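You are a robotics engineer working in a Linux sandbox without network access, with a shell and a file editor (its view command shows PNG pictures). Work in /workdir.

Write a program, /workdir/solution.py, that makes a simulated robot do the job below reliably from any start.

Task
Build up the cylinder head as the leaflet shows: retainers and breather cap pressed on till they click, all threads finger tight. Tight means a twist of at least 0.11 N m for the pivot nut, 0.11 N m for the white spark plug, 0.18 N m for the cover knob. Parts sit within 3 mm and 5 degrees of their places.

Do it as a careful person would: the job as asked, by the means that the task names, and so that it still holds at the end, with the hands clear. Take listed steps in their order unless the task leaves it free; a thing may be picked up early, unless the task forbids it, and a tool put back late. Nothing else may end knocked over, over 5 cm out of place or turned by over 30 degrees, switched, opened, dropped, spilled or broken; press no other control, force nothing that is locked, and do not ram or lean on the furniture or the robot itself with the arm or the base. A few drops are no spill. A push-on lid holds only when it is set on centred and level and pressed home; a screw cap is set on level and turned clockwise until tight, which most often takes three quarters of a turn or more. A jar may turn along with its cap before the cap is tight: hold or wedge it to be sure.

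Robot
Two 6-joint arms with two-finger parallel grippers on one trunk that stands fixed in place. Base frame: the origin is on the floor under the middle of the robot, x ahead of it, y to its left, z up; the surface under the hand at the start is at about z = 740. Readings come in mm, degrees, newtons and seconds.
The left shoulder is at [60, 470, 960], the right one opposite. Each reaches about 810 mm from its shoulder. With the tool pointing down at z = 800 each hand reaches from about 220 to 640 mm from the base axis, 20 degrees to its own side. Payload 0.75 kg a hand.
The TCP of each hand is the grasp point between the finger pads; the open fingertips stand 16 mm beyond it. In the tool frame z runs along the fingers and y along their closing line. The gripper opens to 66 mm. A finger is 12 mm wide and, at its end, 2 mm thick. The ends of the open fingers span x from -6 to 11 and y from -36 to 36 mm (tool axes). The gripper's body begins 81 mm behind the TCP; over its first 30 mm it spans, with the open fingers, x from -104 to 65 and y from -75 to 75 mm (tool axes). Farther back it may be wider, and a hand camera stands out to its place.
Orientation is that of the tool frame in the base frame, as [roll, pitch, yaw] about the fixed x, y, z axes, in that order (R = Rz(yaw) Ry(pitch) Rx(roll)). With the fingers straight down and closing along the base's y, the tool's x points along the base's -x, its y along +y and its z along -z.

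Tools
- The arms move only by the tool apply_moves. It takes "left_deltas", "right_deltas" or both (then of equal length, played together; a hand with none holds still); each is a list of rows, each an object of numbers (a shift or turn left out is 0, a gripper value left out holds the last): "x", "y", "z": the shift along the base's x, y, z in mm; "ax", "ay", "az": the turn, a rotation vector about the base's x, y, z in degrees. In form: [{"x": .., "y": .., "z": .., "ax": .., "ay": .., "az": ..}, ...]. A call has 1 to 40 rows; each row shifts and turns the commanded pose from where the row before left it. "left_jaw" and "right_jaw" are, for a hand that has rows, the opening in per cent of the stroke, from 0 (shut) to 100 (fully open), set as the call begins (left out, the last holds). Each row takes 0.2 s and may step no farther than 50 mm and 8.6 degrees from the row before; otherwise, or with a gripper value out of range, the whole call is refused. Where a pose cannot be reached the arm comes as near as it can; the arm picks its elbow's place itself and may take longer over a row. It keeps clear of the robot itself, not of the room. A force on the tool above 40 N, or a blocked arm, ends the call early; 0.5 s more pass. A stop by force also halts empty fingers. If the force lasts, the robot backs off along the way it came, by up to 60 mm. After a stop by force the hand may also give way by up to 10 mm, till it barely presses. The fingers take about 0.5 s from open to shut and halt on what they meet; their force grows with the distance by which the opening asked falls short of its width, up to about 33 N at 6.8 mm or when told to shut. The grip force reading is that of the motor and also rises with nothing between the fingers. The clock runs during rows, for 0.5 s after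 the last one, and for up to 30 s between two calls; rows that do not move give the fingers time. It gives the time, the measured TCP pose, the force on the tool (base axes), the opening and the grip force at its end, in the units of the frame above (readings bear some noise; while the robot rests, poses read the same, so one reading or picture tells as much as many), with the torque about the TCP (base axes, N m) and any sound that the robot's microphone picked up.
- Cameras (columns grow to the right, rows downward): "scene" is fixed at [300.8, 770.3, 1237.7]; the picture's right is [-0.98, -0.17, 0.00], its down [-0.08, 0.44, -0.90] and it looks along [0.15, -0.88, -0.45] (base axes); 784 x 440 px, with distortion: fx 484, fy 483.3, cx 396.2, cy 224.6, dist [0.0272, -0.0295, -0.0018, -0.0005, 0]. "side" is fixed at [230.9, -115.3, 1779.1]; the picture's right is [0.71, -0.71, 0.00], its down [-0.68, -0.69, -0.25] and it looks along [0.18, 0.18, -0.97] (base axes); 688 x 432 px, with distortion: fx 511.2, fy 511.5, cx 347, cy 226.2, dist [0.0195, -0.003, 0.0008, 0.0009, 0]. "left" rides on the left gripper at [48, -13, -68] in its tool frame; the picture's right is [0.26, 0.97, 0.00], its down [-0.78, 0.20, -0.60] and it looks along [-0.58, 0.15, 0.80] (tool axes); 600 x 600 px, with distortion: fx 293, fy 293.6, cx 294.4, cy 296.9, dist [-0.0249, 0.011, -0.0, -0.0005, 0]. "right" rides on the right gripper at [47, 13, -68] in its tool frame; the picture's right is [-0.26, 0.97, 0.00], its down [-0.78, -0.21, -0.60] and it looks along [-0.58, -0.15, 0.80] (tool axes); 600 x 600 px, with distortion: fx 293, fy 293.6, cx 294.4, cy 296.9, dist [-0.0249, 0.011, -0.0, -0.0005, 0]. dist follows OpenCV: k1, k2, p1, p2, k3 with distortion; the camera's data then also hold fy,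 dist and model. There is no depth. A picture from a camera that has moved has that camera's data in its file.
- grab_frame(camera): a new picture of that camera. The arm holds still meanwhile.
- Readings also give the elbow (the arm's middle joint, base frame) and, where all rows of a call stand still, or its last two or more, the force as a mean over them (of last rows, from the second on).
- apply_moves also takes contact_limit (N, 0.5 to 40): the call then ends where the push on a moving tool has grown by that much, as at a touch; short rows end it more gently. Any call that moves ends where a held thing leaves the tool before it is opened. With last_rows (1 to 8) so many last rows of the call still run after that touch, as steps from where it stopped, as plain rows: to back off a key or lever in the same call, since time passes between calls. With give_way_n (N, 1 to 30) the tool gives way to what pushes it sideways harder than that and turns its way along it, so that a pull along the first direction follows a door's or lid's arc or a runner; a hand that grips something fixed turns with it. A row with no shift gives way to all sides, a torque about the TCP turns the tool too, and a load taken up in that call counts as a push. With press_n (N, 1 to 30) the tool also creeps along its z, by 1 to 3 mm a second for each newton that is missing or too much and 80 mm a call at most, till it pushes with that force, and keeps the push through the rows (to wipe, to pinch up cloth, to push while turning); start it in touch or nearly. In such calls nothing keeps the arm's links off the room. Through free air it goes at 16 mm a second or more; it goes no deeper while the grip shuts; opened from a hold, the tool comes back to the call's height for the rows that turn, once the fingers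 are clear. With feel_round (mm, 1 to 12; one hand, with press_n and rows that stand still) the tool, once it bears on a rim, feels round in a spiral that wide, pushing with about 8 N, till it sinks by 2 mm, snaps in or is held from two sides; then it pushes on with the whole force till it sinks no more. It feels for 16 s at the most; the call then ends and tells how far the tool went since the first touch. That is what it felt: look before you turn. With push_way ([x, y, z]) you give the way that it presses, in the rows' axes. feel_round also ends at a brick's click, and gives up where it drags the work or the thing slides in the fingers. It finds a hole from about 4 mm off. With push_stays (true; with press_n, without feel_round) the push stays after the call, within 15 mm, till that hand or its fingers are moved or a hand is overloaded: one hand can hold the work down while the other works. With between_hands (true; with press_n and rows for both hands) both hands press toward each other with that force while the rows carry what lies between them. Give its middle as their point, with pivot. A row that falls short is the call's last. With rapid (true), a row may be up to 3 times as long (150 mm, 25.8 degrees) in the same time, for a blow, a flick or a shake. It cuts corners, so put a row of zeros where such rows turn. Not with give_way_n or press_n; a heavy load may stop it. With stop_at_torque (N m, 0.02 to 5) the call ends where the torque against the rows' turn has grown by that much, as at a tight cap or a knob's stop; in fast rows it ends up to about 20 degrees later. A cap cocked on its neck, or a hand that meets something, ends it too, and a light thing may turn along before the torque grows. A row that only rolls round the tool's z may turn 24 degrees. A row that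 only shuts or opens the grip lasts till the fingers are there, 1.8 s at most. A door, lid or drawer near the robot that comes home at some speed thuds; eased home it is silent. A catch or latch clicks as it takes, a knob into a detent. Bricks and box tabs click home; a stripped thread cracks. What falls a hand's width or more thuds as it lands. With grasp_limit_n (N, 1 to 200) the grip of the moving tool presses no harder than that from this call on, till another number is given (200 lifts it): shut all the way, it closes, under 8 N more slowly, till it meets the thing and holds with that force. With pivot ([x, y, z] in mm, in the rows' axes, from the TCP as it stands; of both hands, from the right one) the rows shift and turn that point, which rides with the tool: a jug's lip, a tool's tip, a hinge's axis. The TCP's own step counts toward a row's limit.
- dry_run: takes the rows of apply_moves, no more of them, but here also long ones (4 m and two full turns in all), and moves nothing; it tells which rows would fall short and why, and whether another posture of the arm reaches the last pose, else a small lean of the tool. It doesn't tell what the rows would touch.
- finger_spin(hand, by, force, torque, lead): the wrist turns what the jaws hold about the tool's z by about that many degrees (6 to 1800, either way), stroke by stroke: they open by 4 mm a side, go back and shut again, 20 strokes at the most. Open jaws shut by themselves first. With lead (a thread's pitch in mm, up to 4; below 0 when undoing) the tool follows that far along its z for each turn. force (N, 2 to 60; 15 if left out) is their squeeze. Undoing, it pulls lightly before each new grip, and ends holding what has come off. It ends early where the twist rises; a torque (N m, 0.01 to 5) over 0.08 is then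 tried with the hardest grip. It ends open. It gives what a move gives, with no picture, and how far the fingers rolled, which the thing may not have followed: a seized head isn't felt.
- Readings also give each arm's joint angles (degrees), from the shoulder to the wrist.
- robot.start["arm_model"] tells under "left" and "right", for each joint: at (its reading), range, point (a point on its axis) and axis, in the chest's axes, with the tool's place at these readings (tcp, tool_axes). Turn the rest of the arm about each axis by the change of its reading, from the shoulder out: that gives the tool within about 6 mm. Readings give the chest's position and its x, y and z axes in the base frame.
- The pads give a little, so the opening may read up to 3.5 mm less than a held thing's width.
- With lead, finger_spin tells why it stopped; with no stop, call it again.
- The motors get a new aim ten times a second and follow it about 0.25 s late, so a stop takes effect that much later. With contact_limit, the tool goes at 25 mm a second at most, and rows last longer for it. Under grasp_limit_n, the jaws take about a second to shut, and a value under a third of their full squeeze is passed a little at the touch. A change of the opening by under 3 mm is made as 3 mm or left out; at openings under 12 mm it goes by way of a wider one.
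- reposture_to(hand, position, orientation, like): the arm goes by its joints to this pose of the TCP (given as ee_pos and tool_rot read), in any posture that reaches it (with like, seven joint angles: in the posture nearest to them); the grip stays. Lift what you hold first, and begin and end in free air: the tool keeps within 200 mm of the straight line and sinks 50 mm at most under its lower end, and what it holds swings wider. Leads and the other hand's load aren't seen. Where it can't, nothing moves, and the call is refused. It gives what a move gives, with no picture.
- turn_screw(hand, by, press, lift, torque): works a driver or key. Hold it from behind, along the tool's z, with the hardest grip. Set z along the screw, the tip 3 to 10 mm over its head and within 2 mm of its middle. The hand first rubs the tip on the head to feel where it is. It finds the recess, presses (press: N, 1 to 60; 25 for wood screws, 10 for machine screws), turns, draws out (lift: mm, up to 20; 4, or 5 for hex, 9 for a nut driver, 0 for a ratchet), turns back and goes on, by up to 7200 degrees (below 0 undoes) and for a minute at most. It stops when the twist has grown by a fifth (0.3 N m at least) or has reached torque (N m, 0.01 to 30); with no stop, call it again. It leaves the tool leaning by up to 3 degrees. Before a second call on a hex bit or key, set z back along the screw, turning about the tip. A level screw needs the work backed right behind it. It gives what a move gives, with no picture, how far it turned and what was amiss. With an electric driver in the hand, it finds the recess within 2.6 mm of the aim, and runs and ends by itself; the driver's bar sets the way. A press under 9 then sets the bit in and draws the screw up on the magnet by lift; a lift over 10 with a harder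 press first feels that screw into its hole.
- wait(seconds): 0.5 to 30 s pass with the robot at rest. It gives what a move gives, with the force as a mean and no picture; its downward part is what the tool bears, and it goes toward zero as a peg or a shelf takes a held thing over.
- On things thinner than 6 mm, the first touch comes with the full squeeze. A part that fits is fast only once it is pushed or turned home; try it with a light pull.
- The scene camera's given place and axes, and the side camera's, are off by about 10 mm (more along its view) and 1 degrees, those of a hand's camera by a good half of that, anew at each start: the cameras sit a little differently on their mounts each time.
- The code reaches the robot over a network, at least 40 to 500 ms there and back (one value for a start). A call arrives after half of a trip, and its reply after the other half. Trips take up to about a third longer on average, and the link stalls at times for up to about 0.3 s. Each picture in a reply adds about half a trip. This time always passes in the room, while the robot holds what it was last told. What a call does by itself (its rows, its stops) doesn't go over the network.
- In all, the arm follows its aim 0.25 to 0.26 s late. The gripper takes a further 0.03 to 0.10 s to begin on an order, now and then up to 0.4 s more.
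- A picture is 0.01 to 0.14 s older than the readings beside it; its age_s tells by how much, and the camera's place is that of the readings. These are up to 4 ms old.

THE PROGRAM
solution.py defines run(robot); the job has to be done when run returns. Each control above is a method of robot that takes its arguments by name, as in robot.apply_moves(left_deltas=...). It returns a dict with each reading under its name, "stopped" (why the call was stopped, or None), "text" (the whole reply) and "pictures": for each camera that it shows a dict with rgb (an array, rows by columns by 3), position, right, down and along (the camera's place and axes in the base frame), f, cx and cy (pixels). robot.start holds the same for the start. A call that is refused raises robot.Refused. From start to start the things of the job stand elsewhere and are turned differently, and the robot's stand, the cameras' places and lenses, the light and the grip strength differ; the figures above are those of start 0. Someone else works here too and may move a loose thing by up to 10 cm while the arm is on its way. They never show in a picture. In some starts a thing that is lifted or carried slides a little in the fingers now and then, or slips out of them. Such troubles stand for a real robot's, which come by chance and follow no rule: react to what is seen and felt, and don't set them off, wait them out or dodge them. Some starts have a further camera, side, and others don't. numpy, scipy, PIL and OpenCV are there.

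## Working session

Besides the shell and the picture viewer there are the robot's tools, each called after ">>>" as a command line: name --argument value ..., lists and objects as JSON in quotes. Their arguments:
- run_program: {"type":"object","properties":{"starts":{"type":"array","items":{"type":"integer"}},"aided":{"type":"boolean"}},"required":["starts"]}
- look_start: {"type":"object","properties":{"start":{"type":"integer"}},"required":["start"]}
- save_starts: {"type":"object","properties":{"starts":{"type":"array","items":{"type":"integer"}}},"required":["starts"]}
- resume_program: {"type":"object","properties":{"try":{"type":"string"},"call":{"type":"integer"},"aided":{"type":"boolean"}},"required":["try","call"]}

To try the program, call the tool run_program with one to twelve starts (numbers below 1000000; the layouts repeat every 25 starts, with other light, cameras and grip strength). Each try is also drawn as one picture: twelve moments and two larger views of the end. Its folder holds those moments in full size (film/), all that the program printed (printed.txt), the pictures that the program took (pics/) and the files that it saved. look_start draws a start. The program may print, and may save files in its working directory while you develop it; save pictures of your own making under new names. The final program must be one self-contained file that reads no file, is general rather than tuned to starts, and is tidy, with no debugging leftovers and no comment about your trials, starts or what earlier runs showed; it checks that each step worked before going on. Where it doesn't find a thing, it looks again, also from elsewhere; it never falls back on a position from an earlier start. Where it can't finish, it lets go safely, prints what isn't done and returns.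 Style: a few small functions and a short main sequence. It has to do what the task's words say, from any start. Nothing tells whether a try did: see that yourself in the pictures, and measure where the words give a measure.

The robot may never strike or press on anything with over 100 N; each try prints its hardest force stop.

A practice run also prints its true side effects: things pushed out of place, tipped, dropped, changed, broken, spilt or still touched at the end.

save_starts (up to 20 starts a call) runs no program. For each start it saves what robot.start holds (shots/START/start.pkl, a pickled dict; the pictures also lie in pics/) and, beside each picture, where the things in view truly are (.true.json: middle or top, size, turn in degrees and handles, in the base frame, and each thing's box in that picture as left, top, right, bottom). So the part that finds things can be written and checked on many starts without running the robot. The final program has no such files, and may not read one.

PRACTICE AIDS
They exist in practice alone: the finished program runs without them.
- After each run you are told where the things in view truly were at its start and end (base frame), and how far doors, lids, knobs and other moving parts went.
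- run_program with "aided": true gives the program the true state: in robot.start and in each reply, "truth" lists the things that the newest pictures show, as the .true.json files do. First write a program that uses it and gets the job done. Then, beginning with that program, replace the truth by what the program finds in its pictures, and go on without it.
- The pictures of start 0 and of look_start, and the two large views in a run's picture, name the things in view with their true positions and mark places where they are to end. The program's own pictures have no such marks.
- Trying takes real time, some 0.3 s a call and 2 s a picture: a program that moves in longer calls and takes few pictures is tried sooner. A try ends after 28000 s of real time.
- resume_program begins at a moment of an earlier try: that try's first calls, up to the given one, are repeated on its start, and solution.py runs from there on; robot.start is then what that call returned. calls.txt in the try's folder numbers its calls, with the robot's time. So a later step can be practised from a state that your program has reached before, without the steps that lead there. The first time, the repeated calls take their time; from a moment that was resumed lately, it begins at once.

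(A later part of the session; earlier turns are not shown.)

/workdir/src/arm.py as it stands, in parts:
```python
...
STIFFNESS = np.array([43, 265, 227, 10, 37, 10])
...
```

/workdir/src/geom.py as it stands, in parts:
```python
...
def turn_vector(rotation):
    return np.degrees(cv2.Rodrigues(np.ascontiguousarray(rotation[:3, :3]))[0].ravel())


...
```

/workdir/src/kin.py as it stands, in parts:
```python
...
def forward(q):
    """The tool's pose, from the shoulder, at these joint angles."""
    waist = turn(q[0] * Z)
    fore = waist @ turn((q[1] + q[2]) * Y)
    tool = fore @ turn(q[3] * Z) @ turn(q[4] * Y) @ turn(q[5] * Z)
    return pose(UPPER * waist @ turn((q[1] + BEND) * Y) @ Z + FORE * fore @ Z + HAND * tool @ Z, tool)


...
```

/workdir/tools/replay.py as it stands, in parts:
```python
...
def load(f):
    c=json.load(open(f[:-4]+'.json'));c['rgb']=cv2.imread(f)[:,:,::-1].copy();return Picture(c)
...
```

>>> run_program --starts '[3,11,30]'

```text
start 3: the program crashed; ended at 64 s after 48 calls; force stops 0; side effects: none; picture: runs/015_start3/film.png
truly, at the start (base frame, mm): valve spring middle [290.0, 207.0, 761.0], turned 69.0 degrees; push rod middle [485.0, 250.0, 797.0], turned -90.0 degrees; rocker arm middle [533.0, 294.0, 756.0], turned -118.0 degrees; valve spring middle [275.0, 22.0, 761.0], turned -178.0 degrees; push rod middle [485.0, 300.0, 797.0], turned -90.0 degrees; rocker arm middle [370.0, 252.0, 757.0], turned -163.0 degrees; cork gasket middle [330.0, -65.0, 760.0], turned -90.0 degrees; rocker cover middle [338.0, -186.0, 783.0], turned 1.0 degrees; spring retainer middle [258.0, 97.0, 754.0], turned 1.0 degrees; pivot nut middle [375.0, 358.0, 757.0], turned 21.0 degrees; spring retainer middle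 [452.0, 244.0, 754.0], turned -170.0 degrees; pivot nut middle [462.0, 412.0, 757.0], turned 70.0 degrees; white spark plug middle [541.0, -4.0, 751.0], turned -5.0 degrees; cover knob middle [536.0, -147.0, 753.0], turned -127.0 degrees; breather cap middle [553.0, 64.0, 749.0], turned -2.0 degrees; cylinder head middle [405.0, 100.0, 824.0], turned -90.0 degrees
truly, at the end (base frame, mm): valve spring middle [290.0, 207.0, 761.0], turned 69.0 degrees; push rod middle [485.0, 250.0, 797.0], turned -90.0 degrees; rocker arm middle [533.0, 294.0, 756.0], turned -118.0 degrees; valve spring middle [275.0, 22.0, 761.0], turned -178.0 degrees; push rod middle [485.0, 300.0, 797.0], turned -90.0 degrees; rocker arm middle [370.0, 252.0, 757.0], turned -163.0 degrees; cork gasket middle [330.0, -65.0, 760.0], turned -90.0 degrees; rocker cover middle [338.0, -186.0, 783.0], turned 1.0 degrees; spring retainer middle [258.0, 97.0, 754.0], turned 1.0 degrees; pivot nut middle [375.0, 358.0, 757.0], turned 21.0 degrees; spring retainer middle [452.0, 244.0, 754.0], turned -170.0 degrees; pivot nut middle [462.0, 412.0, 757.0], turned 70.0 degrees; white spark plug middle [541.0, -4.0, 751.0], turned -5.0 degrees; cover knob middle [536.0, -147.0, 753.0], turned -127.0 degrees; breather cap middle [553.0, 64.0, 749.0], turned -2.0 degrees; blue t-shirt middle [626.0, -416.0, 790.0], its own corners (two of the hem, then the upper outer ends) [[669.0, -317.0, 746.0], [651.0, -349.0, 745.0], [587.0, -319.0, 774.0], [601.0, -320.0, 748.0]], the middle of its top edge [605.0, -475.0, 822.0], 12% lying open
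Traceback (most recent call last):
  File "solution.py", line 32, in run
    go(aims,mode)
    ~~^^^^^^^^^^^
  File "solution.py", line 19, in go
    r=robot.apply_moves(**k)
  File "/workdir/dev/rec.py", line 8, in call
    t=time.time();r=f(**k)
                    ~^^^^^
Refused: row 1 steps farther than a row can; nothing moved

start 11: the program crashed; ended at 70 s after 48 calls; force stops 0; side effects: none; picture: runs/015_start11/film.png
truly, at the start (base frame, mm): valve spring middle [299.0, -95.0, 761.0], turned -171.0 degrees; push rod middle [485.0, -50.0, 797.0], turned -90.0 degrees; rocker arm middle [372.0, -14.0, 757.0], turned 74.0 degrees; valve spring middle [473.0, -83.0, 761.0], turned 131.0 degrees; push rod middle [485.0, 0.0, 797.0], turned -90.0 degrees; rocker arm middle [443.0, 9.0, 757.0], turned 38.0 degrees; cork gasket middle [330.0, -365.0, 760.0], turned -90.0 degrees; rocker cover middle [474.0, -520.0, 783.0], turned 115.0 degrees; spring retainer middle [340.0, -79.0, 754.0], turned 22.0 degrees; pivot nut middle [387.0, 147.0, 757.0], turned 45.0 degrees; spring retainer middle [287.0, -249.0, 754.0], turned -178.0 degrees; pivot nut middle [362.0, 66.0, 757.0], turned 84.0 degrees; white spark plug middle [550.0, -207.0, 750.0], turned 48.0 degrees; cover knob middle [550.0, -351.0, 749.0], turned 15.0 degrees; breather cap middle [426.0, -408.0, 759.0], turned -53.0 degrees; cylinder head middle [405.0, -200.0, 824.0], turned -90.0 degrees
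truly, at the end (base frame, mm): valve spring middle [299.0, -95.0, 761.0], turned -171.0 degrees; push rod middle [485.0, -50.0, 797.0], turned -90.0 degrees; rocker arm middle [372.0, -14.0, 757.0], turned 74.0 degrees; valve spring middle [473.0, -83.0, 761.0], turned 131.0 degrees; push rod middle [485.0, 0.0, 797.0], turned -90.0 degrees; rocker arm middle [443.0, 9.0, 757.0], turned 38.0 degrees; cork gasket middle [330.0, -365.0, 760.0], turned -90.0 degrees; rocker cover middle [474.0, -520.0, 783.0], turned 115.0 degrees; spring retainer middle [340.0, -79.0, 754.0], turned 22.0 degrees; pivot nut middle [387.0, 147.0, 757.0], turned 45.0 degrees; spring retainer middle [287.0, -249.0, 754.0], turned -178.0 degrees; pivot nut middle [362.0, 66.0, 757.0], turned 84.0 degrees; white spark plug middle [550.0, -207.0, 750.0], turned 48.0 degrees; cover knob middle [550.0, -351.0, 749.0], turned 15.0 degrees; breather cap middle [426.0, -408.0, 759.0], turned -53.0 degrees; blue t-shirt middle [626.0, -717.0, 790.0], its own corners (two of the hem, then the upper outer ends) [[669.0, -618.0, 746.0], [650.0, -650.0, 745.0], [586.0, -620.0, 774.0], [601.0, -620.0, 748.0]], the middle of its top edge [605.0, -775.0, 822.0], 12% lying open
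Traceback (most recent call last):
  File "solution.py", line 32, in run
    go(aims,mode)
    ~~^^^^^^^^^^^
  File "solution.py", line 19, in go
    r=robot.apply_moves(**k)
  File "/workdir/dev/rec.py", line 8, in call
    t=time.time();r=f(**k)
                    ~^^^^^
Refused: row 1 steps farther than a row can; nothing moved

start 30: the program crashed; ended at 70 s after 48 calls; force stops 0; side effects: none; picture: runs/015_start30/film.png
truly, at the start (base frame, mm): valve spring middle [294.0, -51.0, 761.0], turned -25.0 degrees; push rod middle [535.0, 0.0, 797.0], turned -90.0 degrees; rocker arm middle [408.0, -35.0, 757.0], turned -64.0 degrees; valve spring middle [407.0, 13.0, 761.0], turned 41.0 degrees; push rod middle [535.0, 50.0, 797.0], turned -90.0 degrees; rocker arm middle [503.0, 31.0, 757.0], turned -169.0 degrees; cork gasket middle [380.0, -315.0, 760.0], turned -90.0 degrees; rocker cover middle [486.0, -468.0, 783.0], turned -97.0 degrees; spring retainer middle [294.0, -180.0, 754.0], turned -38.0 degrees; pivot nut middle [418.0, 123.0, 757.0], turned -176.0 degrees; spring retainer middle [370.0, 69.0, 754.0], turned 6.0 degrees; pivot nut middle [403.0, 156.0, 757.0], turned 140.0 degrees; white spark plug middle [608.0, -311.0, 750.0], turned -25.0 degrees; cover knob middle [570.0, -155.0, 753.0], turned 123.0 degrees; breather cap middle [499.0, -318.0, 759.0], turned 45.0 degrees; cylinder head middle [455.0, -150.0, 824.0], turned -90.0 degrees
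truly, at the end (base frame, mm): valve spring middle [294.0, -51.0, 761.0], turned -25.0 degrees; push rod middle [535.0, 0.0, 797.0], turned -90.0 degrees; rocker arm middle [408.0, -35.0, 757.0], turned -64.0 degrees; valve spring middle [407.0, 13.0, 761.0], turned 41.0 degrees; push rod middle [535.0, 50.0, 797.0], turned -90.0 degrees; rocker arm middle [503.0, 31.0, 757.0], turned -169.0 degrees; cork gasket middle [380.0, -315.0, 760.0], turned -90.0 degrees; rocker cover middle [486.0, -468.0, 783.0], turned -97.0 degrees; spring retainer middle [294.0, -180.0, 754.0], turned -38.0 degrees; pivot nut middle [418.0, 123.0, 757.0], turned -176.0 degrees; spring retainer middle [370.0, 69.0, 754.0], turned 6.0 degrees; pivot nut middle [403.0, 156.0, 757.0], turned 140.0 degrees; white spark plug middle [608.0, -311.0, 750.0], turned -25.0 degrees; cover knob middle [570.0, -155.0, 753.0], turned 123.0 degrees; breather cap middle [499.0, -318.0, 759.0], turned 45.0 degrees; blue t-shirt middle [676.0, -667.0, 790.0], its own corners (two of the hem, then the upper outer ends) [[719.0, -568.0, 746.0], [700.0, -600.0, 745.0], [636.0, -570.0, 774.0], [651.0, -570.0, 748.0]], the middle of its top edge [655.0, -725.0, 822.0], 12% lying open
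Traceback (most recent call last):
  File "solution.py", line 32, in run
    go(aims,mode)
    ~~^^^^^^^^^^^
  File "solution.py", line 19, in go
    r=robot.apply_moves(**k)
  File "/workdir/dev/rec.py", line 8, in call
    t=time.time();r=f(**k)
                    ~^^^^^
Refused: row 1 steps farther than a row can; nothing moved
```

```bash
cd /workdir; cat > tools/hyst.py <<'E'
import sys,pickle; sys.path[:0]=['/workdir/src']
from arm import *
np.set_printoptions(suppress=True,linewidth=200,precision=2,sign=' ',floatmode='fixed')
O=pickle.load(open(sys.argv[1]+'/out.pkl','rb'));side=sys.argv[2];c=q=None
for e in O:
    if e[1]!=side: continue
    if e[0]=='start': print(e[2]);continue
    if c is not None: print(f'{e[0]:6}','dc',e[2]-c,'dq',e[3]-q,'q-c',e[3]-e[2])
    else: print(e[2],e[3]-e[2],e[4])
    c,q=e[2],e[3]
E
python tools/hyst.py runs/015_start3 left
```

```text
[-48.98  -1.93  78.92   0.07 104.15 -48.85]
[  0.00  13.92  90.92   0.00  75.16   0.00] [-0.07  0.37 -0.00 -0.11  0.23 -0.25] .1, -7.0, -3.1]
right_wrist_torque: [0.1, -0.06, -0.02]
right_finger_gap: 66.0
right_gripper_force: 0.1
right_joint angles: [55.5, 32.6, 0.0, 54.1, 0.0, 94.8, 55.0]
right_elbow: [180.0, -296.0, 1180.9]
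chest position: [0.0, -0.0, 960.0]
chest axes: [[1.0, 0.0, 0.0], [0.0, 1.0, 0.0], [0.0, 0.0, 1.0]]
big    dc [ 0.00  1.70  3.51  0.00 -5.21  0.00] dq [ 0.01  1.84  3.39 -0.00 -5.23  0.12] q-c [-0.06  0.50 -0.12 -0.11  0.22 -0.12]
wait   dc [ 0.00  0.00  0.00  0.00  0.00  0.00] dq [ 0.00  0.05 -0.01 -0.00  0.06  0.00] q-c [-0.06  0.55 -0.13 -0.11  0.28 -0.12]
plain  dc [ 0.00  0.41  0.45 -0.73  0.00  0.22] dq [-0.01  0.33  0.64 -0.32 -0.47  0.01] q-c [-0.07  0.47  0.07  0.30 -0.19 -0.34]
wait   dc [ 0.00  0.00  0.00  0.00  0.00  0.00] dq [ 0.01 -0.00  0.13 -0.00 -0.03  0.01] q-c [-0.05  0.46  0.20  0.30 -0.22 -0.33]
jog    dc [-0.06  1.50 -1.25  0.03  0.00  0.00] dq [ 0.05  1.50 -0.47 -0.20 -0.03  0.52] q-c [ 0.06  0.46  0.98  0.07 -0.24  0.19]
shake  dc [-0.39  0.00  0.00  0.00 -0.57  0.15] dq [-0.29  0.08 -0.18  0.00 -0.40  0.12] q-c [ 0.16  0.55  0.80  0.07 -0.07  0.16]
plain  dc [ 0.87  0.00  0.37  0.00  0.00  0.66] dq [ 0.41  0.01 -0.00  0.00 -0.11  0.11] q-c [-0.30  0.56  0.43  0.07 -0.18 -0.39]
jog    dc [ 0.21  1.31 -1.19 -1.10  0.48  1.20] dq [ 0.20  1.21 -0.58 -0.98  0.63  1.73] q-c [-0.31  0.46  1.04  0.20 -0.04  0.14]
wait   dc [ 0.00  0.00  0.00  0.00  0.00  0.00] dq [ 0.01 -0.02  0.00 -0.00 -0.08  0.02] q-c [-0.29  0.44  1.04  0.19 -0.12  0.15]
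shake  dc [-1.02  0.00 -0.09  0.00  0.00  0.00] dq [-0.53  0.06 -0.14 -0.10 -0.01  0.31] q-c [ 0.20  0.50  0.99  0.10 -0.13  0.46]
plain  dc [ 0.00  0.00  0.00  0.04  0.00 -0.11] dq [ 0.00 -0.01  0.01 -0.00 -0.10  0.01] q-c [ 0.20  0.49  1.00  0.06 -0.23  0.58]
jog    dc [-0.53  0.41  0.00  0.41 -0.27 -0.70] dq [-0.46  0.26 -0.03  0.06 -0.16 -0.88] q-c [ 0.27  0.34  0.97 -0.29 -0.12  0.40]
shake  dc [ 0.00  0.00  0.42  0.51  0.00  0.48] dq [-0.09  0.07  0.01  0.90  0.11  0.49] q-c [ 0.18  0.41  0.56  0.11 -0.01  0.41]
wait   dc [ 0.00  0.00  0.00  0.00  0.00  0.00] dq [-0.00 -0.01  0.04 -0.00 -0.03  0.00] q-c [ 0.18  0.40  0.59  0.11 -0.04  0.41]
plain  dc [-0.68 -2.52  0.00  0.00  1.66  0.00] dq [-0.38 -1.52  0.03 -0.21  1.50 -0.03] q-c [ 0.48  1.40  0.62 -0.10 -0.20  0.39]
jog    dc [ 0.33  0.00  0.31  0.01  0.00  0.00] dq [-0.05 -0.07  0.06  0.11  0.00  0.01] q-c [ 0.11  1.34  0.37 -0.01 -0.19  0.40]
shake  dc [ 0.00  0.80  0.86  0.49 -1.08 -0.01] dq [-0.01  0.02  0.64  0.63 -0.69 -0.31] q-c [ 0.10  0.56  0.16  0.13  0.19  0.10]
plain  dc [ 0.00  0.89  0.54 -0.34 -0.11 -0.31] dq [ 0.03  0.73  0.40 -0.52 -0.32  0.01] q-c [ 0.13  0.40  0.02 -0.04 -0.01  0.42]
wait   dc [ 0.00  0.00  0.00  0.00  0.00  0.00] dq [-0.00  0.04  0.03  0.00  0.03 -0.00] q-c [ 0.13  0.44  0.04 -0.04  0.02  0.41]
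jog    dc [ 0.00  0.00  0.26  0.00 -0.16 -0.69] dq [ 0.02  0.05  0.29  0.05 -0.25 -0.80] q-c [ 0.14  0.49  0.07  0.02 -0.06  0.31]
shake  dc [ 0.44 -0.91  0.00  0.00  0.32  0.00] dq [-0.00 -0.00  0.03 -0.01  0.47 -0.20] q-c [-0.30  1.39  0.10  0.01  0.09  0.10]
plain  dc [ 1.32  1.01  0.00  0.31  0.00  0.00] dq [ 1.45  0.09 -0.05 -0.00  0.06 -0.05] q-c [-0.17  0.47  0.06 -0.30  0.14  0.05]
jog    dc [ 0.00 -0.99  0.05  0.00  0.00  0.00] dq [-0.00 -0.04  0.10  0.25 -0.06  0.41] q-c [-0.17  1.42  0.10 -0.05  0.09  0.46]
wait   dc [ 0.00  0.00  0.00  0.00  0.00  0.00] dq [ 0.00 -0.03  0.02 -0.01  0.01 -0.09] q-c [-0.17  1.39  0.12 -0.05  0.09  0.37]
shake  dc [-0.01 -1.79 -1.09  1.03 -0.73 -0.68] dq [-0.02 -1.68 -0.42  0.89 -0.51 -0.62] q-c [-0.18  1.50  0.78 -0.19  0.31  0.43]
big    dc [ -0.47  31.29 -52.85  -0.65  22.25  -0.21] dq [ -0.06  29.69 -51.23  -0.16  20.95  -0.70] q-c [ 0.23 -0.10  2.40  0.30 -0.99 -0.06]
wait   dc [ 0.00  0.00  0.00  0.00  0.00  0.00] dq [-0.01  0.07 -0.09 -0.00  0.02 -0.01] q-c [ 0.22 -0.03  2.30  0.30 -0.97 -0.07]
plain  dc [ 0.75  0.00  0.49  0.00  0.38 -0.04] dq [ 0.36  0.77 -1.13 -0.40  1.26 -0.05] q-c [-0.16  0.74  0.68 -0.10 -0.08 -0.07]
wait   dc [ 0.00  0.00  0.00  0.00  0.00  0.00] dq [ 0.01  0.00  0.02  0.00 -0.02  0.01] q-c [-0.15  0.74  0.69 -0.10 -0.10 -0.06]
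jog    dc [ 0.00  0.00  0.00  0.00  0.00  0.00] dq [-0.00 -0.02  0.06  0.12 -0.15  0.60] q-c [-0.15  0.72  0.76  0.02 -0.25  0.54]
shake  dc [ 0.00  0.00  0.00 -0.83 -0.56  0.61] dq [ 0.02  0.04 -0.11 -0.78  0.08  0.40] q-c [-0.13  0.77  0.65  0.06  0.39  0.33]
plain  dc [-0.89  2.48  1.33  0.06 -0.11  0.92] dq [-0.62  2.19  0.98 -0.03 -0.46  0.28] q-c [ 0.14  0.47  0.29 -0.03  0.04 -0.30]
jog    dc [-1.17 -1.54  0.24 -0.94  0.00  0.00] dq [-1.34  0.10  0.22 -0.74  0.51  0.42] q-c [-0.03  2.11  0.27  0.17  0.55  0.12]
wait   dc [ 0.00  0.00  0.00  0.00  0.00  0.00] dq [ 0.01 -0.10  0.08 -0.11 -0.09 -0.09] q-c [-0.02  2.01  0.35  0.06  0.47  0.03]
shake  dc [-0.52  0.00  0.36 -0.86 -0.49  0.00] dq [-0.42 -0.02  0.30 -1.00 -0.94  0.19] q-c [ 0.08  1.99  0.29 -0.09  0.02  0.22]
plain  dc [ 0.00  0.41 -0.45  1.08  0.71  0.54] dq [ 0.01  0.02 -0.01  1.21  0.15  0.12] q-c [ 0.08  1.60  0.73  0.05 -0.54 -0.21]
jog    dc [ 1.53  0.00 -0.00  0.59  0.00  0.00] dq [ 1.38 -0.05  0.03  0.36  0.12  0.58] q-c [-0.06  1.55  0.77 -0.19 -0.43  0.38]
shake  dc [ 0.00 -2.41  0.00  0.00 -0.13  0.00] dq [-0.02 -2.07  0.01  0.30 -0.06 -0.10] q-c [-0.08  1.90  0.78  0.12 -0.35  0.28]
wait   dc [ 0.00  0.00  0.00  0.00  0.00  0.00] dq [-0.01 -0.09  0.11 -0.00 -0.12 -0.01] q-c [-0.09  1.81  0.88  0.12 -0.47  0.27]
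plain  dc [ 0.00  1.61  0.00  0.00  0.35  0.50] dq [ 0.01  0.12 -0.07  0.03  0.65 -0.00] q-c [-0.08  0.32  0.81  0.14 -0.17 -0.23]
jog    dc [ 0.36 -0.97 -0.48 -0.21 -0.20 -0.71] dq [-0.01  0.11 -0.92 -0.12  0.40 -0.12] q-c [-0.44  1.40  0.37  0.23  0.43  0.37]
shake  dc [-0.71  0.00  0.00  0.00  0.00  0.00] dq [-0.10  0.00 -0.48 -0.12 -0.12 -0.00] q-c [ 0.18  1.41 -0.11  0.11  0.32  0.37]
plain  dc [-0.48 -1.25  0.60  0.00  0.04 -1.74] dq [-0.51  0.04  0.07 -0.08  0.55 -1.92] q-c [ 0.14  2.70 -0.64  0.02  0.82  0.19]
wait   dc [ 0.00  0.00  0.00  0.00  0.00  0.00] dq [-0.01 -0.13  0.16 -0.00 -0.13 -0.01] q-c [ 0.13  2.57 -0.48  0.02  0.69  0.18]
jog    dc [ 0.66  0.00  0.00 -0.40 -0.24  0.00] dq [ 0.18 -0.45  0.65 -0.40 -0.90  0.08] q-c [-0.35  2.13  0.16  0.02  0.04  0.27]
```

```bash
cd /workdir; cat > tools/hyst2.py <<'E'
import sys,pickle; sys.path[:0]=['/workdir/src']
from arm import *
np.set_printoptions(suppress=True,linewidth=200,precision=2,sign=' ',floatmode='fixed')
def jac(q):
    T=forward(q);return np.array([np.r_[(forward(q+np.degrees(1e-4)*e)-T)[:3,3]/1e-4/1000,np.radians(turn_vector(forward(q+np.degrees(1e-4)*e)@inv(T)))/1e-4] for e in np.eye(6)])
if __name__=='__main__':
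  O=pickle.load(open(sys.argv[1]+'/out.pkl','rb'));side=sys.argv[2];c=q=None
  for e in O:
    if e[1]!=side or len(e)<8: continue
    u=np.degrees(jac(e[3])@np.r_[e[6],e[7]]/STIFFNESS)
    if c is not None: print(f'{e[0]:6}','dq',e[3]-q,'q-c',e[3]-e[2],'u',u,'rest',e[3]-e[2]-u)
    c,q=e[2],e[3]
E
python tools/hyst2.py runs/015_start3 left
```

```text
wait   dq [ 0.00  0.05 -0.01 -0.00  0.06  0.00] q-c [-0.06  0.55 -0.13 -0.11  0.28 -0.12] u [ 0.11 -0.18 -0.23 -0.33 -0.24 -0.46] rest [-0.17  0.73  0.11  0.22  0.52  0.33]
plain  dq [-0.01  0.33  0.64 -0.32 -0.47  0.01] q-c [-0.07  0.47  0.07  0.30 -0.19 -0.34] u [ 0.17 -0.30 -0.38  0.37 -0.50 -0.24] rest [-0.24  0.77  0.45 -0.07  0.31 -0.10]
wait   dq [ 0.01 -0.00  0.13 -0.00 -0.03  0.01] q-c [-0.05  0.46  0.20  0.30 -0.22 -0.33] u [-0.18 -0.33 -0.40 -0.34 -0.53 -0.41] rest [ 0.13  0.79  0.60  0.64  0.31  0.09]
jog    dq [ 0.05  1.50 -0.47 -0.20 -0.03  0.52] q-c [ 0.06  0.46  0.98  0.07 -0.24  0.19] u [-0.30  0.03  0.43 -0.42  1.89  0.52] rest [ 0.36  0.44  0.55  0.49 -2.14 -0.33]
shake  dq [-0.29  0.08 -0.18  0.00 -0.40  0.12] q-c [ 0.16  0.55  0.80  0.07 -0.07  0.16] u [ 0.05  0.01  0.21  0.28  0.99  0.46] rest [ 0.11  0.53  0.59 -0.21 -1.07 -0.30]
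plain  dq [ 0.41  0.01 -0.00  0.00 -0.11  0.11] q-c [-0.30  0.56  0.43  0.07 -0.18 -0.39] u [-0.10 -0.07 -0.04 -0.70 -0.04 -0.27] rest [-0.20  0.63  0.47  0.77 -0.14 -0.12]
jog    dq [ 0.20  1.21 -0.58 -0.98  0.63  1.73] q-c [-0.31  0.46  1.04  0.20 -0.04  0.14] u [-0.58  0.07  0.65 -0.19  2.72  0.66] rest [ 0.28  0.39  0.39  0.38 -2.75 -0.53]
wait   dq [ 0.01 -0.02  0.00 -0.00 -0.08  0.02] q-c [-0.29  0.44  1.04  0.19 -0.12  0.15] u [ 0.02  0.04  0.47  1.00  1.89  0.79] rest [-0.31  0.40  0.57 -0.81 -2.01 -0.64]
shake  dq [-0.53  0.06 -0.14 -0.10 -0.01  0.31] q-c [ 0.20  0.50  0.99  0.10 -0.13  0.46] u [ 0.09  0.19  0.52  0.65  1.75  0.62] rest [ 0.11  0.31  0.47 -0.55 -1.88 -0.16]
plain  dq [ 0.00 -0.01  0.01 -0.00 -0.10  0.01] q-c [ 0.20  0.49  1.00  0.06 -0.23  0.58] u [ 0.39  0.07  0.25  1.30  0.91  0.62] rest [-0.19  0.42  0.76 -1.24 -1.14 -0.04]
jog    dq [-0.46  0.26 -0.03  0.06 -0.16 -0.88] q-c [ 0.27  0.34  0.97 -0.29 -0.12  0.40] u [ 0.51  0.14  0.52  1.29  1.87  0.64] rest [-0.24  0.21  0.46 -1.57 -1.98 -0.24]
shake  dq [-0.09  0.07  0.01  0.90  0.11  0.49] q-c [ 0.18  0.41  0.56  0.11 -0.01  0.41] u [ 0.65 -0.13  0.00  1.41  0.51  0.53] rest [-0.48  0.54  0.55 -1.30 -0.52 -0.11]
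wait   dq [-0.00 -0.01  0.04 -0.00 -0.03  0.00] q-c [ 0.18  0.40  0.59  0.11 -0.04  0.41] u [ 0.16 -0.16 -0.03  0.58  0.51  0.22] rest [ 0.02  0.57  0.62 -0.48 -0.55  0.19]
plain  dq [-0.38 -1.52  0.03 -0.21  1.50 -0.03] q-c [ 0.48  1.40  0.62 -0.10 -0.20  0.39] u [ 0.25  0.12 -0.22  0.87 -1.48  0.16] rest [ 0.24  1.28  0.84 -0.97  1.28  0.22]
jog    dq [-0.05 -0.07  0.06  0.11  0.00  0.01] q-c [ 0.11  1.34  0.37 -0.01 -0.19  0.40] u [-0.28 -0.12 -0.83  0.13 -3.06  0.66] rest [ 0.39  1.46  1.21 -0.14  2.87 -0.26]
shake  dq [-0.01  0.02  0.64  0.63 -0.69 -0.31] q-c [ 0.10  0.56  0.16  0.13  0.19  0.10] u [-0.16 -0.15 -0.13  0.42 -0.07  0.68] rest [ 0.25  0.71  0.28 -0.29  0.26 -0.58]
plain  dq [ 0.03  0.73  0.40 -0.52 -0.32  0.01] q-c [ 0.13  0.40  0.02 -0.04 -0.01  0.42] u [ 0.02 -0.27 -0.34  0.72 -0.43  0.49] rest [ 0.11  0.67  0.36 -0.76  0.42 -0.07]
wait   dq [-0.00  0.04  0.03  0.00  0.03 -0.00] q-c [ 0.13  0.44  0.04 -0.04  0.02  0.41] u [-0.47 -0.23 -0.19 -0.11  0.07  0.60] rest [ 0.60  0.67  0.23  0.08 -0.05 -0.19]
jog    dq [ 0.02  0.05  0.29  0.05 -0.25 -0.80] q-c [ 0.14  0.49  0.07  0.02 -0.06  0.31] u [-0.25 -0.28 -0.29 -0.31 -0.23  0.47] rest [ 0.40  0.77  0.36  0.33  0.17 -0.16]
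shake  dq [-0.00 -0.00  0.03 -0.01  0.47 -0.20] q-c [-0.30  1.39  0.10  0.01  0.09  0.10] u [-0.28  0.08 -0.31 -0.09 -1.71  0.57] rest [-0.02  1.31  0.41  0.10  1.79 -0.47]
plain  dq [ 1.45  0.09 -0.05 -0.00  0.06 -0.05] q-c [-0.17  0.47  0.06 -0.30  0.14  0.05] u [-0.77 -0.19 -0.03 -1.77  0.38 -0.22] rest [ 0.60  0.66  0.09  1.47 -0.23  0.27]
jog    dq [-0.00 -0.04  0.10  0.25 -0.06  0.41] q-c [-0.17  1.42  0.10 -0.05  0.09  0.46] u [-0.29  0.05 -0.29 -0.51 -1.48  0.55] rest [ 0.11  1.37  0.39  0.46  1.56 -0.09]
wait   dq [ 0.00 -0.03  0.02 -0.01  0.01 -0.09] q-c [-0.17  1.39  0.12 -0.05  0.09  0.37] u [-0.01  0.08 -0.26  0.08 -1.44  0.54] rest [-0.16  1.32  0.38 -0.14  1.53 -0.18]
shake  dq [-0.02 -1.68 -0.42  0.89 -0.51 -0.62] q-c [-0.18  1.50  0.78 -0.19  0.31  0.43] u [-0.21  0.37  0.45 -0.44  0.61  0.47] rest [ 0.03  1.13  0.33  0.25 -0.30 -0.04]
big    dq [ -0.06  29.69 -51.23  -0.16  20.95  -0.70] q-c [ 0.23 -0.10  2.40  0.30 -0.99 -0.06] u [ 0.27  0.53  1.14  0.92  5.43  0.45] rest [-0.04 -0.63  1.25 -0.63 -6.43 -0.51]
wait   dq [-0.01  0.07 -0.09 -0.00  0.02 -0.01] q-c [ 0.22 -0.03  2.30  0.30 -0.97 -0.07] u [ 0.36  0.43  1.05  1.10  5.27  0.68] rest [-0.14 -0.46  1.25 -0.80 -6.24 -0.75]
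plain  dq [ 0.36  0.77 -1.13 -0.40  1.26 -0.05] q-c [-0.16  0.74  0.68 -0.10 -0.08 -0.07] u [ 0.45  0.08  0.34  1.16  1.97 -0.19] rest [-0.62  0.66  0.34 -1.27 -2.05  0.12]
wait   dq [ 0.01  0.00  0.02  0.00 -0.02  0.01] q-c [-0.15  0.74  0.69 -0.10 -0.10 -0.06] u [-0.21 -0.08  0.16 -0.06  1.43 -0.24] rest [ 0.06  0.82  0.53 -0.04 -1.53  0.18]
jog    dq [-0.00 -0.02  0.06  0.12 -0.15  0.60] q-c [-0.15  0.72  0.76  0.02 -0.25  0.54] u [ 0.13 -0.09 -0.14  0.10 -0.55  0.64] rest [-0.29  0.81  0.90 -0.08  0.30 -0.11]
shake  dq [ 0.02  0.04 -0.11 -0.78  0.08  0.40] q-c [-0.13  0.77  0.65  0.06  0.39  0.33] u [-0.67  0.35  0.86 -1.28  4.40  0.66] rest [ 0.54  0.41 -0.22  1.34 -4.01 -0.33]
plain  dq [-0.62  2.19  0.98 -0.03 -0.46  0.28] q-c [ 0.14  0.47  0.29 -0.03  0.04 -0.30] u [ 0.32 -0.38 -0.34  0.23 -0.65 -0.05] rest [-0.18  0.85  0.64 -0.26  0.69 -0.26]
jog    dq [-1.34  0.10  0.22 -0.74  0.51  0.42] q-c [-0.03  2.11  0.27  0.17  0.55  0.12] u [ 0.02  0.48  0.42  0.82  0.77  0.48] rest [-0.05  1.63 -0.15 -0.65 -0.22 -0.36]
wait   dq [ 0.01 -0.10  0.08 -0.11 -0.09 -0.09] q-c [-0.02  2.01  0.35  0.06  0.47  0.03] u [-0.11  0.29  0.19  0.46  0.06  0.72] rest [ 0.10  1.73  0.16 -0.40  0.41 -0.70]
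shake  dq [-0.42 -0.02  0.30 -1.00 -0.94  0.19] q-c [ 0.08  1.99  0.29 -0.09  0.02  0.22] u [ 0.00 -0.16 -0.80  0.33 -4.70  0.69] rest [ 0.07  2.14  1.09 -0.42  4.72 -0.48]
plain  dq [ 0.01  0.02 -0.01  1.21  0.15  0.12] q-c [ 0.08  1.60  0.73  0.05 -0.54 -0.21] u [ 0.18 -0.03 -0.50 -0.56 -3.29 -0.40] rest [-0.10  1.64  1.23  0.61  2.75  0.19]
jog    dq [ 1.38 -0.05  0.03  0.36  0.12  0.58] q-c [-0.06  1.55  0.77 -0.19 -0.43  0.38] u [ 0.28  0.09 -0.15  0.63 -1.42  0.88] rest [-0.34  1.46  0.91 -0.82  0.99 -0.50]
shake  dq [-0.02 -2.07  0.01  0.30 -0.06 -0.10] q-c [-0.08  1.90  0.78  0.12 -0.35  0.28] u [-0.10 -0.02 -0.45  0.44 -2.99  0.44] rest [ 0.02  1.92  1.23 -0.32  2.64 -0.16]
wait   dq [-0.01 -0.09  0.11 -0.00 -0.12 -0.01] q-c [-0.09  1.81  0.88  0.12 -0.47  0.27] u [-0.26  0.04 -0.34  0.15 -2.49  0.44] rest [ 0.17  1.77  1.23 -0.03  2.02 -0.17]
plain  dq [ 0.01  0.12 -0.07  0.03  0.65 -0.00] q-c [-0.08  0.32  0.81  0.14 -0.17 -0.23] u [-0.53  0.06  0.37 -1.03  2.30  0.13] rest [ 0.45  0.26  0.44  1.17 -2.47 -0.36]
jog    dq [-0.01  0.11 -0.92 -0.12  0.40 -0.12] q-c [-0.44  1.40  0.37  0.23  0.43  0.37] u [-0.20  0.27  0.54  0.20  2.57  0.21] rest [-0.24  1.14 -0.17  0.03 -2.13  0.16]
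shake  dq [-0.10  0.00 -0.48 -0.12 -0.12 -0.00] q-c [ 0.18  1.41 -0.11  0.11  0.32  0.37] u [ 0.88 -0.16 -0.38  1.93 -1.82  0.60] rest [-0.71  1.56  0.27 -1.83  2.13 -0.23]
plain  dq [-0.51  0.04  0.07 -0.08  0.55 -1.92] q-c [ 0.14  2.70 -0.64  0.02  0.82  0.19] u [ 0.25  0.28 -0.09  0.25 -1.92  0.66] rest [-0.11  2.41 -0.55 -0.23  2.74 -0.47]
wait   dq [-0.01 -0.13  0.16 -0.00 -0.13 -0.01] q-c [ 0.13  2.57 -0.48  0.02  0.69  0.18] u [ 0.53  0.23 -0.10  0.51 -1.74  0.38] rest [-0.40  2.34 -0.38 -0.49  2.43 -0.19]
jog    dq [ 0.18 -0.45  0.65 -0.40 -0.90  0.08] q-c [-0.35  2.13  0.16  0.02  0.04  0.27] u [-0.42 -0.08 -0.71 -0.27 -4.36  0.37] rest [ 0.07  2.21  0.87  0.29  4.40 -0.10]
```

```bash
cd /workdir; cat > tools/hyst3.py <<'E'
from hyst2 import *
import glob
for P in(0,1):
  Xs=[];Ws=[]
  for d in sorted(glob.glob('runs/015*')):
    O=pickle.load(open(d+'/out.pkl','rb'))
    for side in('left','right'):
        E=[e for e in O if e[1]==side and len(e)==8 and (e[2][2]<70)==P]
        x=np.array([e[3]-e[2] for e in E]);w=np.array([np.r_[e[6],e[7]] for e in E])
        print(d[9:],side[0],'lo',np.percentile(x,8,0),'hi',np.percentile(x,92,0))
        Xs.append(x-x.mean(0));Ws.append(w-w.mean(0));q=E[3][3]
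  x=np.vstack(Xs);w=np.vstack(Ws);M=np.linalg.lstsq(x,w,rcond=None)[0];print('wrench per deg of q-c (rows joints)');print(M);print('res',(w-x@M).std(0),'std',w.std(0))
  N=np.linalg.lstsq(w,x,rcond=None)[0];print('joint res',(x-w@N).std(0),'std',x.std(0))
  J=jac(q);print('expected full',np.linalg.inv(J).T*np.radians(STIFFNESS)[:,None],sep='\n')
E
python tools/hyst3.py
```

```text
start11 l lo [-0.24  0.25 -0.14 -0.04 -0.34 -0.43] hi [ 0.21  1.55  1.26  0.22  0.24  0.37]
start11 r lo [-0.32  0.49  0.00 -0.13 -0.16 -0.11] hi [ 0.27  1.51  1.14  0.20  0.29  0.41]
start3 l lo [-0.30  0.40  0.01 -0.20 -0.22 -0.33] hi [ 0.20  1.40  1.01  0.21  0.22  0.46]
start3 r lo [-0.16  0.27  0.20 -0.23 -0.20  0.19] hi [ 0.26  1.51  0.68  0.20  0.30  0.60]
start30 l lo [-0.29  0.25  0.07 -0.08 -0.19 -0.17] hi [ 0.31  1.61  0.92  0.27  0.23  0.45]
start30 r lo [-0.35  0.46 -0.05 -0.12 -0.13 -0.07] hi [ 0.27  1.66  0.80  0.19  0.38  0.59]
wrench per deg of q-c (rows joints)
[[  0.55   1.91   0.20   0.02   0.02  -0.02]
 [  5.30   0.13  -3.05  -0.01  -0.05  -0.02]
 [ -8.91   0.03  -3.61  -0.03  -0.05  -0.02]
 [ -0.01   0.55   0.59   0.17   0.01  -0.14]
 [-11.70   0.01  -2.56   0.01  -0.09   0.00]
 [ -1.03  -0.12  -0.15   0.07  -0.00  -0.17]]
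res [ 1.91  0.54  0.62  0.05  0.07  0.04] std [ 4.41  0.67  1.97  0.05  0.08  0.06]
joint res [ 0.17  0.15  0.21  0.12  0.18  0.17] std [ 0.21  0.46  0.37  0.13  0.19  0.24]
expected full
[[ -0.01   1.78   0.00  -0.36  -0.00   0.00]
 [ 14.21   0.11  -5.45  -0.02   2.85   0.00]
 [-18.30  -0.14  -7.13   0.03  -3.63  -0.00]
 [ -0.00   0.01  -0.00   0.18   0.00  -0.00]
 [  1.00   0.01   1.92  -0.01   0.84   0.00]
 [ -0.00   0.41   0.00  -0.15  -0.00  -0.17]]
start11 l lo [-0.34  0.36  0.58 -0.08 -0.78 -0.11] hi [ 0.27  1.93  1.79  0.20  0.13  0.45]
start11 r lo [-0.32  0.45  0.12 -0.17 -0.40  0.11] hi [ 0.26  2.20  1.26  0.12  0.39  0.48]
start3 l lo [-0.25  0.15 -0.29 -0.10 -0.75 -0.22] hi [ 0.20  2.34  1.56  0.26  0.62  0.37]
start3 r lo [-0.16  0.60 -0.12 -0.22 -0.56 -0.09] hi [ 0.18  2.31  1.23  0.14  0.41  0.46]
start30 l lo [-0.45  0.26  0.01  0.01 -0.49 -0.06] hi [ 0.29  2.11  1.49  0.26  0.39  0.41]
start30 r lo [-0.30  0.38  0.14 -0.27 -0.49 -0.00] hi [ 0.22  2.03  1.14  0.15  0.42  0.37]
wrench per deg of q-c (rows joints)
[[  0.14   1.17   0.01   0.04  -0.05  -0.02]
 [ 10.56  -0.09  -1.56   0.00  -0.02  -0.01]
 [-18.24   0.13  -5.17  -0.01  -0.11  -0.04]
 [ 12.14   0.37   2.14   0.09   0.12  -0.03]
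 [-31.30   0.23  -5.59  -0.02  -0.15  -0.04]
 [  2.69   0.32   0.74   0.02   0.08  -0.18]]
res [ 4.70  0.49  1.08  0.06  0.07  0.04] std [ 11.20   0.56   1.78   0.06   0.08   0.06]
joint res [ 0.19  0.28  0.44  0.12  0.33  0.15] std [ 0.22  0.72  0.52  0.12  0.35  0.20]
expected full
[[ -0.02   1.33   0.00  -0.27  -0.00   0.01]
 [ 29.12   0.42  -0.59  -0.08   5.82   0.01]
 [-46.95  -0.67 -12.26   0.14  -9.26  -0.02]
 [ -0.00   0.01   0.00   0.17   0.00  -0.01]
 [  3.59   0.05   2.08  -0.02   1.34   0.00]
 [ -0.00   0.31   0.00  -0.07  -0.00  -0.17]]
```

```bash
cd /workdir; cat > tools/hyst4.py <<'E'
from hyst2 import *
import glob
def friction(q,F,T):
    J=jac(q)[:,:3].T
    return np.degrees(np.linalg.solve(J[:,:3],J@J.T@F)/STIFFNESS[:3])
if __name__=='__main__':
  O=pickle.load(open(sys.argv[1]+'/out.pkl','rb'));side=sys.argv[2];c=q=None
  for e in O:
    if e[1]!=side or len(e)<8: continue
    u=friction(e[3],e[6],e[7])
    if c is not None: print(f'{e[0]:6}','dq',(e[3]-q)[:3],'q-c',(e[3]-e[2])[[0,1,2,4]],'u',u,'rest',(e[3]-e[2])[:3]-u,'T',e[7])
    c,q=e[2],e[3]
  for q in ([0,15,94,0,70,0],[0,46,42,0,92,0]):
    J=jac(np.array(q,float))[:,:3].T;print((np.linalg.inv(J@J.T)@J).T*np.radians(STIFFNESS)[:,None])
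E
python tools/hyst4.py runs/015_start3 left
```

```text
wait   dq [ 0.00  0.05 -0.01] q-c [-0.06  0.55 -0.13  0.28] u [ 0.00 -0.18 -0.32] rest [-0.06  0.73  0.20] T [-0.03, 0.14, 0.08]
plain  dq [-0.01  0.33  0.64] q-c [-0.07  0.47  0.07 -0.19] u [ 0.14 -0.28 -0.48] rest [-0.20  0.75  0.55] T [0.05, 0.1, 0.04]
wait   dq [ 0.01 -0.00  0.13] q-c [-0.05  0.46  0.20 -0.22] u [-0.33 -0.30 -0.50] rest [ 0.28  0.76  0.69] T [0.07, 0.08, 0.07]
jog    dq [ 0.05  1.50 -0.47] q-c [ 0.06  0.46  0.98 -0.24] u [-0.22 -0.11  0.60] rest [ 0.27  0.58  0.38] T [-0.06, 0.1, -0.09]
shake  dq [-0.29  0.08 -0.18] q-c [ 0.16  0.55  0.80 -0.07] u [ 0.18 -0.06  0.28] rest [-0.03  0.61  0.52] T [-0.04, 0.1, -0.08]
plain  dq [ 0.41  0.01 -0.00] q-c [-0.30  0.56  0.43 -0.18] u [-0.20 -0.06 -0.02] rest [-0.10  0.62  0.45] T [-0.05, -0.07, 0.05]
jog    dq [ 0.20  1.21 -0.58] q-c [-0.31  0.46  1.04 -0.04] u [-0.50 -0.12  0.93] rest [ 0.19  0.57  0.11] T [0.03, 0.09, -0.12]
wait   dq [ 0.01 -0.02  0.00] q-c [-0.29  0.44  1.04 -0.12] u [ 0.25 -0.08  0.69] rest [-0.54  0.52  0.36] T [0.03, 0.0, -0.14]
shake  dq [-0.53  0.06 -0.14] q-c [ 0.20  0.50  0.99 -0.13] u [ 0.29  0.07  0.68] rest [-0.09  0.43  0.31] T [-0.04, 0.1, -0.11]
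plain  dq [ 0.00 -0.01  0.01] q-c [ 0.20  0.49  1.00 -0.23] u [ 0.65  0.01  0.32] rest [-0.45  0.48  0.68] T [-0.01, 0.07, -0.11]
jog    dq [-0.46  0.26 -0.03] q-c [ 0.27  0.34  0.97 -0.12] u [ 0.79  0.01  0.70] rest [-0.53  0.34  0.27] T [-0.07, 0.07, -0.11]
shake  dq [-0.09  0.07  0.01] q-c [ 0.18  0.41  0.56 -0.01] u [ 0.92 -0.17  0.04] rest [-0.75  0.58  0.52] T [-0.05, 0.05, -0.09]
wait   dq [-0.00 -0.01  0.04] q-c [ 0.18  0.40  0.59 -0.04] u [ 0.25 -0.20  0.00] rest [-0.07  0.61  0.59] T [0.02, 0.07, -0.04]
plain  dq [-0.38 -1.52  0.03] q-c [ 0.48  1.40  0.62 -0.20] u [ 0.35  0.23 -0.36] rest [ 0.14  1.17  0.98] T [0.05, -0.08, -0.03]
jog    dq [-0.05 -0.07  0.06] q-c [ 0.11  1.34  0.37 -0.19] u [-0.15  0.07 -1.23] rest [ 0.26  1.26  1.61] T [0.05, 0.11, -0.12]
shake  dq [-0.01  0.02  0.64] q-c [ 0.10  0.56  0.16  0.19] u [ 0.00 -0.14 -0.12] rest [ 0.09  0.70  0.27] T [0.03, -0.04, -0.12]
plain  dq [ 0.03  0.73  0.40] q-c [ 0.13  0.40  0.02 -0.01] u [ 0.16 -0.26 -0.43] rest [-0.03  0.66  0.45] T [0.06, 0.1, -0.09]
wait   dq [-0.00  0.04  0.03] q-c [ 0.13  0.44  0.04  0.02] u [-0.40 -0.24 -0.22] rest [ 0.52  0.68  0.26] T [0.06, 0.09, -0.11]
jog    dq [ 0.02  0.05  0.29] q-c [ 0.14  0.49  0.07 -0.06] u [-0.18 -0.27 -0.35] rest [ 0.33  0.76  0.42] T [-0.03, 0.07, -0.08]
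shake  dq [-0.00 -0.00  0.03] q-c [-0.30  1.39  0.10  0.09] u [-0.18  0.21 -0.48] rest [-0.12  1.19  0.59] T [0.0, -0.06, -0.1]
plain  dq [ 1.45  0.09 -0.05] q-c [-0.17  0.47  0.06  0.14] u [-1.00 -0.20  0.06] rest [ 0.83  0.67 -0.00] T [-0.01, -0.11, 0.04]
jog    dq [-0.00 -0.04  0.10] q-c [-0.17  1.42  0.10  0.09] u [-0.21  0.15 -0.43] rest [ 0.03  1.27  0.53] T [-0.07, -0.06, -0.09]
wait   dq [ 0.00 -0.03  0.02] q-c [-0.17  1.39  0.12  0.09] u [ 0.13  0.18 -0.40] rest [-0.30  1.21  0.52] T [-0.06, -0.05, -0.09]
shake  dq [-0.02 -1.68 -0.42] q-c [-0.18  1.50  0.78  0.31] u [-0.12  0.34  0.56] rest [-0.05  1.17  0.22] T [-0.07, -0.08, -0.08]
big    dq [ -0.06  29.69 -51.23] q-c [ 0.23 -0.10  2.40 -0.99] u [ 0.42  0.08  2.16] rest [-0.19 -0.18  0.24] T [0.07, -0.07, -0.08]
wait   dq [-0.01  0.07 -0.09] q-c [ 0.22 -0.03  2.30 -0.97] u [ 0.58 -0.01  2.05] rest [-0.36 -0.03  0.26] T [0.06, -0.08, -0.12]
plain  dq [ 0.36  0.77 -1.13] q-c [-0.16  0.74  0.68 -0.08] u [ 0.47 -0.08  0.70] rest [-0.63  0.82 -0.02] T [0.09, 0.0, 0.03]
wait   dq [ 0.01  0.00  0.02] q-c [-0.15  0.74  0.69 -0.10] u [-0.30 -0.20  0.43] rest [ 0.15  0.94  0.26] T [0.06, -0.02, 0.04]
jog    dq [-0.00 -0.02  0.06] q-c [-0.15  0.72  0.76 -0.25] u [ 0.31 -0.05 -0.29] rest [-0.47  0.77  1.05] T [-0.06, 0.08, -0.11]
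shake  dq [ 0.02  0.04 -0.11] q-c [-0.13  0.77  0.65  0.39] u [-0.59 -0.02  1.70] rest [ 0.46  0.78 -1.06] T [-0.1, -0.06, -0.11]
plain  dq [-0.62  2.19  0.98] q-c [ 0.14  0.47  0.29  0.04] u [ 0.34 -0.33 -0.50] rest [-0.20  0.80  0.79] T [-0.03, 0.07, 0.01]
jog    dq [-1.34  0.10  0.22] q-c [-0.03  2.11  0.27  0.55] u [ 0.18  0.42  0.58] rest [-0.20  1.69 -0.31] T [0.07, -0.05, -0.09]
wait   dq [ 0.01 -0.10  0.08] q-c [-0.02  2.01  0.35  0.47] u [ 0.07  0.28  0.22] rest [-0.09  1.73  0.13] T [0.04, -0.04, -0.13]
shake  dq [-0.42 -0.02  0.30] q-c [ 0.08  1.99  0.29  0.02] u [ 0.17  0.23 -1.69] rest [-0.09  1.76  1.98] T [0.06, 0.07, -0.13]
plain  dq [ 0.01  0.02 -0.01] q-c [ 0.08  1.60  0.73 -0.54] u [ 0.08  0.25 -1.05] rest [ 0.00  1.35  1.78] T [-0.1, -0.07, 0.08]
jog    dq [ 1.38 -0.05  0.03] q-c [-0.06  1.55  0.77 -0.43] u [ 0.54  0.21 -0.38] rest [-0.61  1.34  1.15] T [-0.03, -0.04, -0.15]
shake  dq [-0.02 -2.07  0.01] q-c [-0.08  1.90  0.78 -0.35] u [ 0.00  0.23 -0.95] rest [-0.08  1.67  1.73] T [0.08, -0.07, -0.08]
wait   dq [-0.01 -0.09  0.11] q-c [-0.09  1.81  0.88 -0.47] u [-0.18  0.25 -0.78] rest [ 0.09  1.56  1.66] T [0.07, -0.02, -0.08]
plain  dq [ 0.01  0.12 -0.07] q-c [-0.08  0.32  0.81 -0.17] u [-0.56 -0.14  0.75] rest [ 0.48  0.46  0.06] T [-0.05, 0.07, -0.02]
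jog    dq [-0.01  0.11 -0.92] q-c [-0.44  1.40  0.37  0.43] u [-0.16  0.05  1.01] rest [-0.28  1.35 -0.64] T [0.06, 0.0, -0.04]
shake  dq [-0.10  0.00 -0.48] q-c [ 0.18  1.41 -0.11  0.32] u [ 1.16 -0.01 -0.78] rest [-0.98  1.42  0.67] T [0.07, 0.13, -0.11]
plain  dq [-0.51  0.04  0.07] q-c [ 0.14  2.70 -0.64  0.82] u [ 0.45  0.45 -0.40] rest [-0.31  2.24 -0.23] T [-0.07, -0.07, -0.11]
wait   dq [-0.01 -0.13  0.16] q-c [ 0.13  2.57 -0.48  0.69] u [ 0.69  0.38 -0.37] rest [-0.56  2.19 -0.11] T [-0.08, -0.08, -0.06]
jog    dq [ 0.18 -0.45  0.65] q-c [-0.35  2.13  0.16  0.04] u [-0.39  0.27 -1.56] rest [ 0.04  1.85  1.72] T [0.07, 0.12, -0.07]
[[-0.00  1.48  0.00]
 [ 6.52  0.00 -9.89]
 [-8.12 -0.00 -1.38]
 [ 0.00  0.15 -0.00]
 [-1.37 -0.00  0.49]
 [ 0.00  0.00  0.00]]
[[-0.00  1.19 -0.00]
 [ 5.32  0.00 -7.37]
 [-8.47 -0.00 -1.49]
 [ 0.00  0.10  0.00]
 [-2.01 -0.00  0.35]
 [ 0.00  0.00  0.00]]
```

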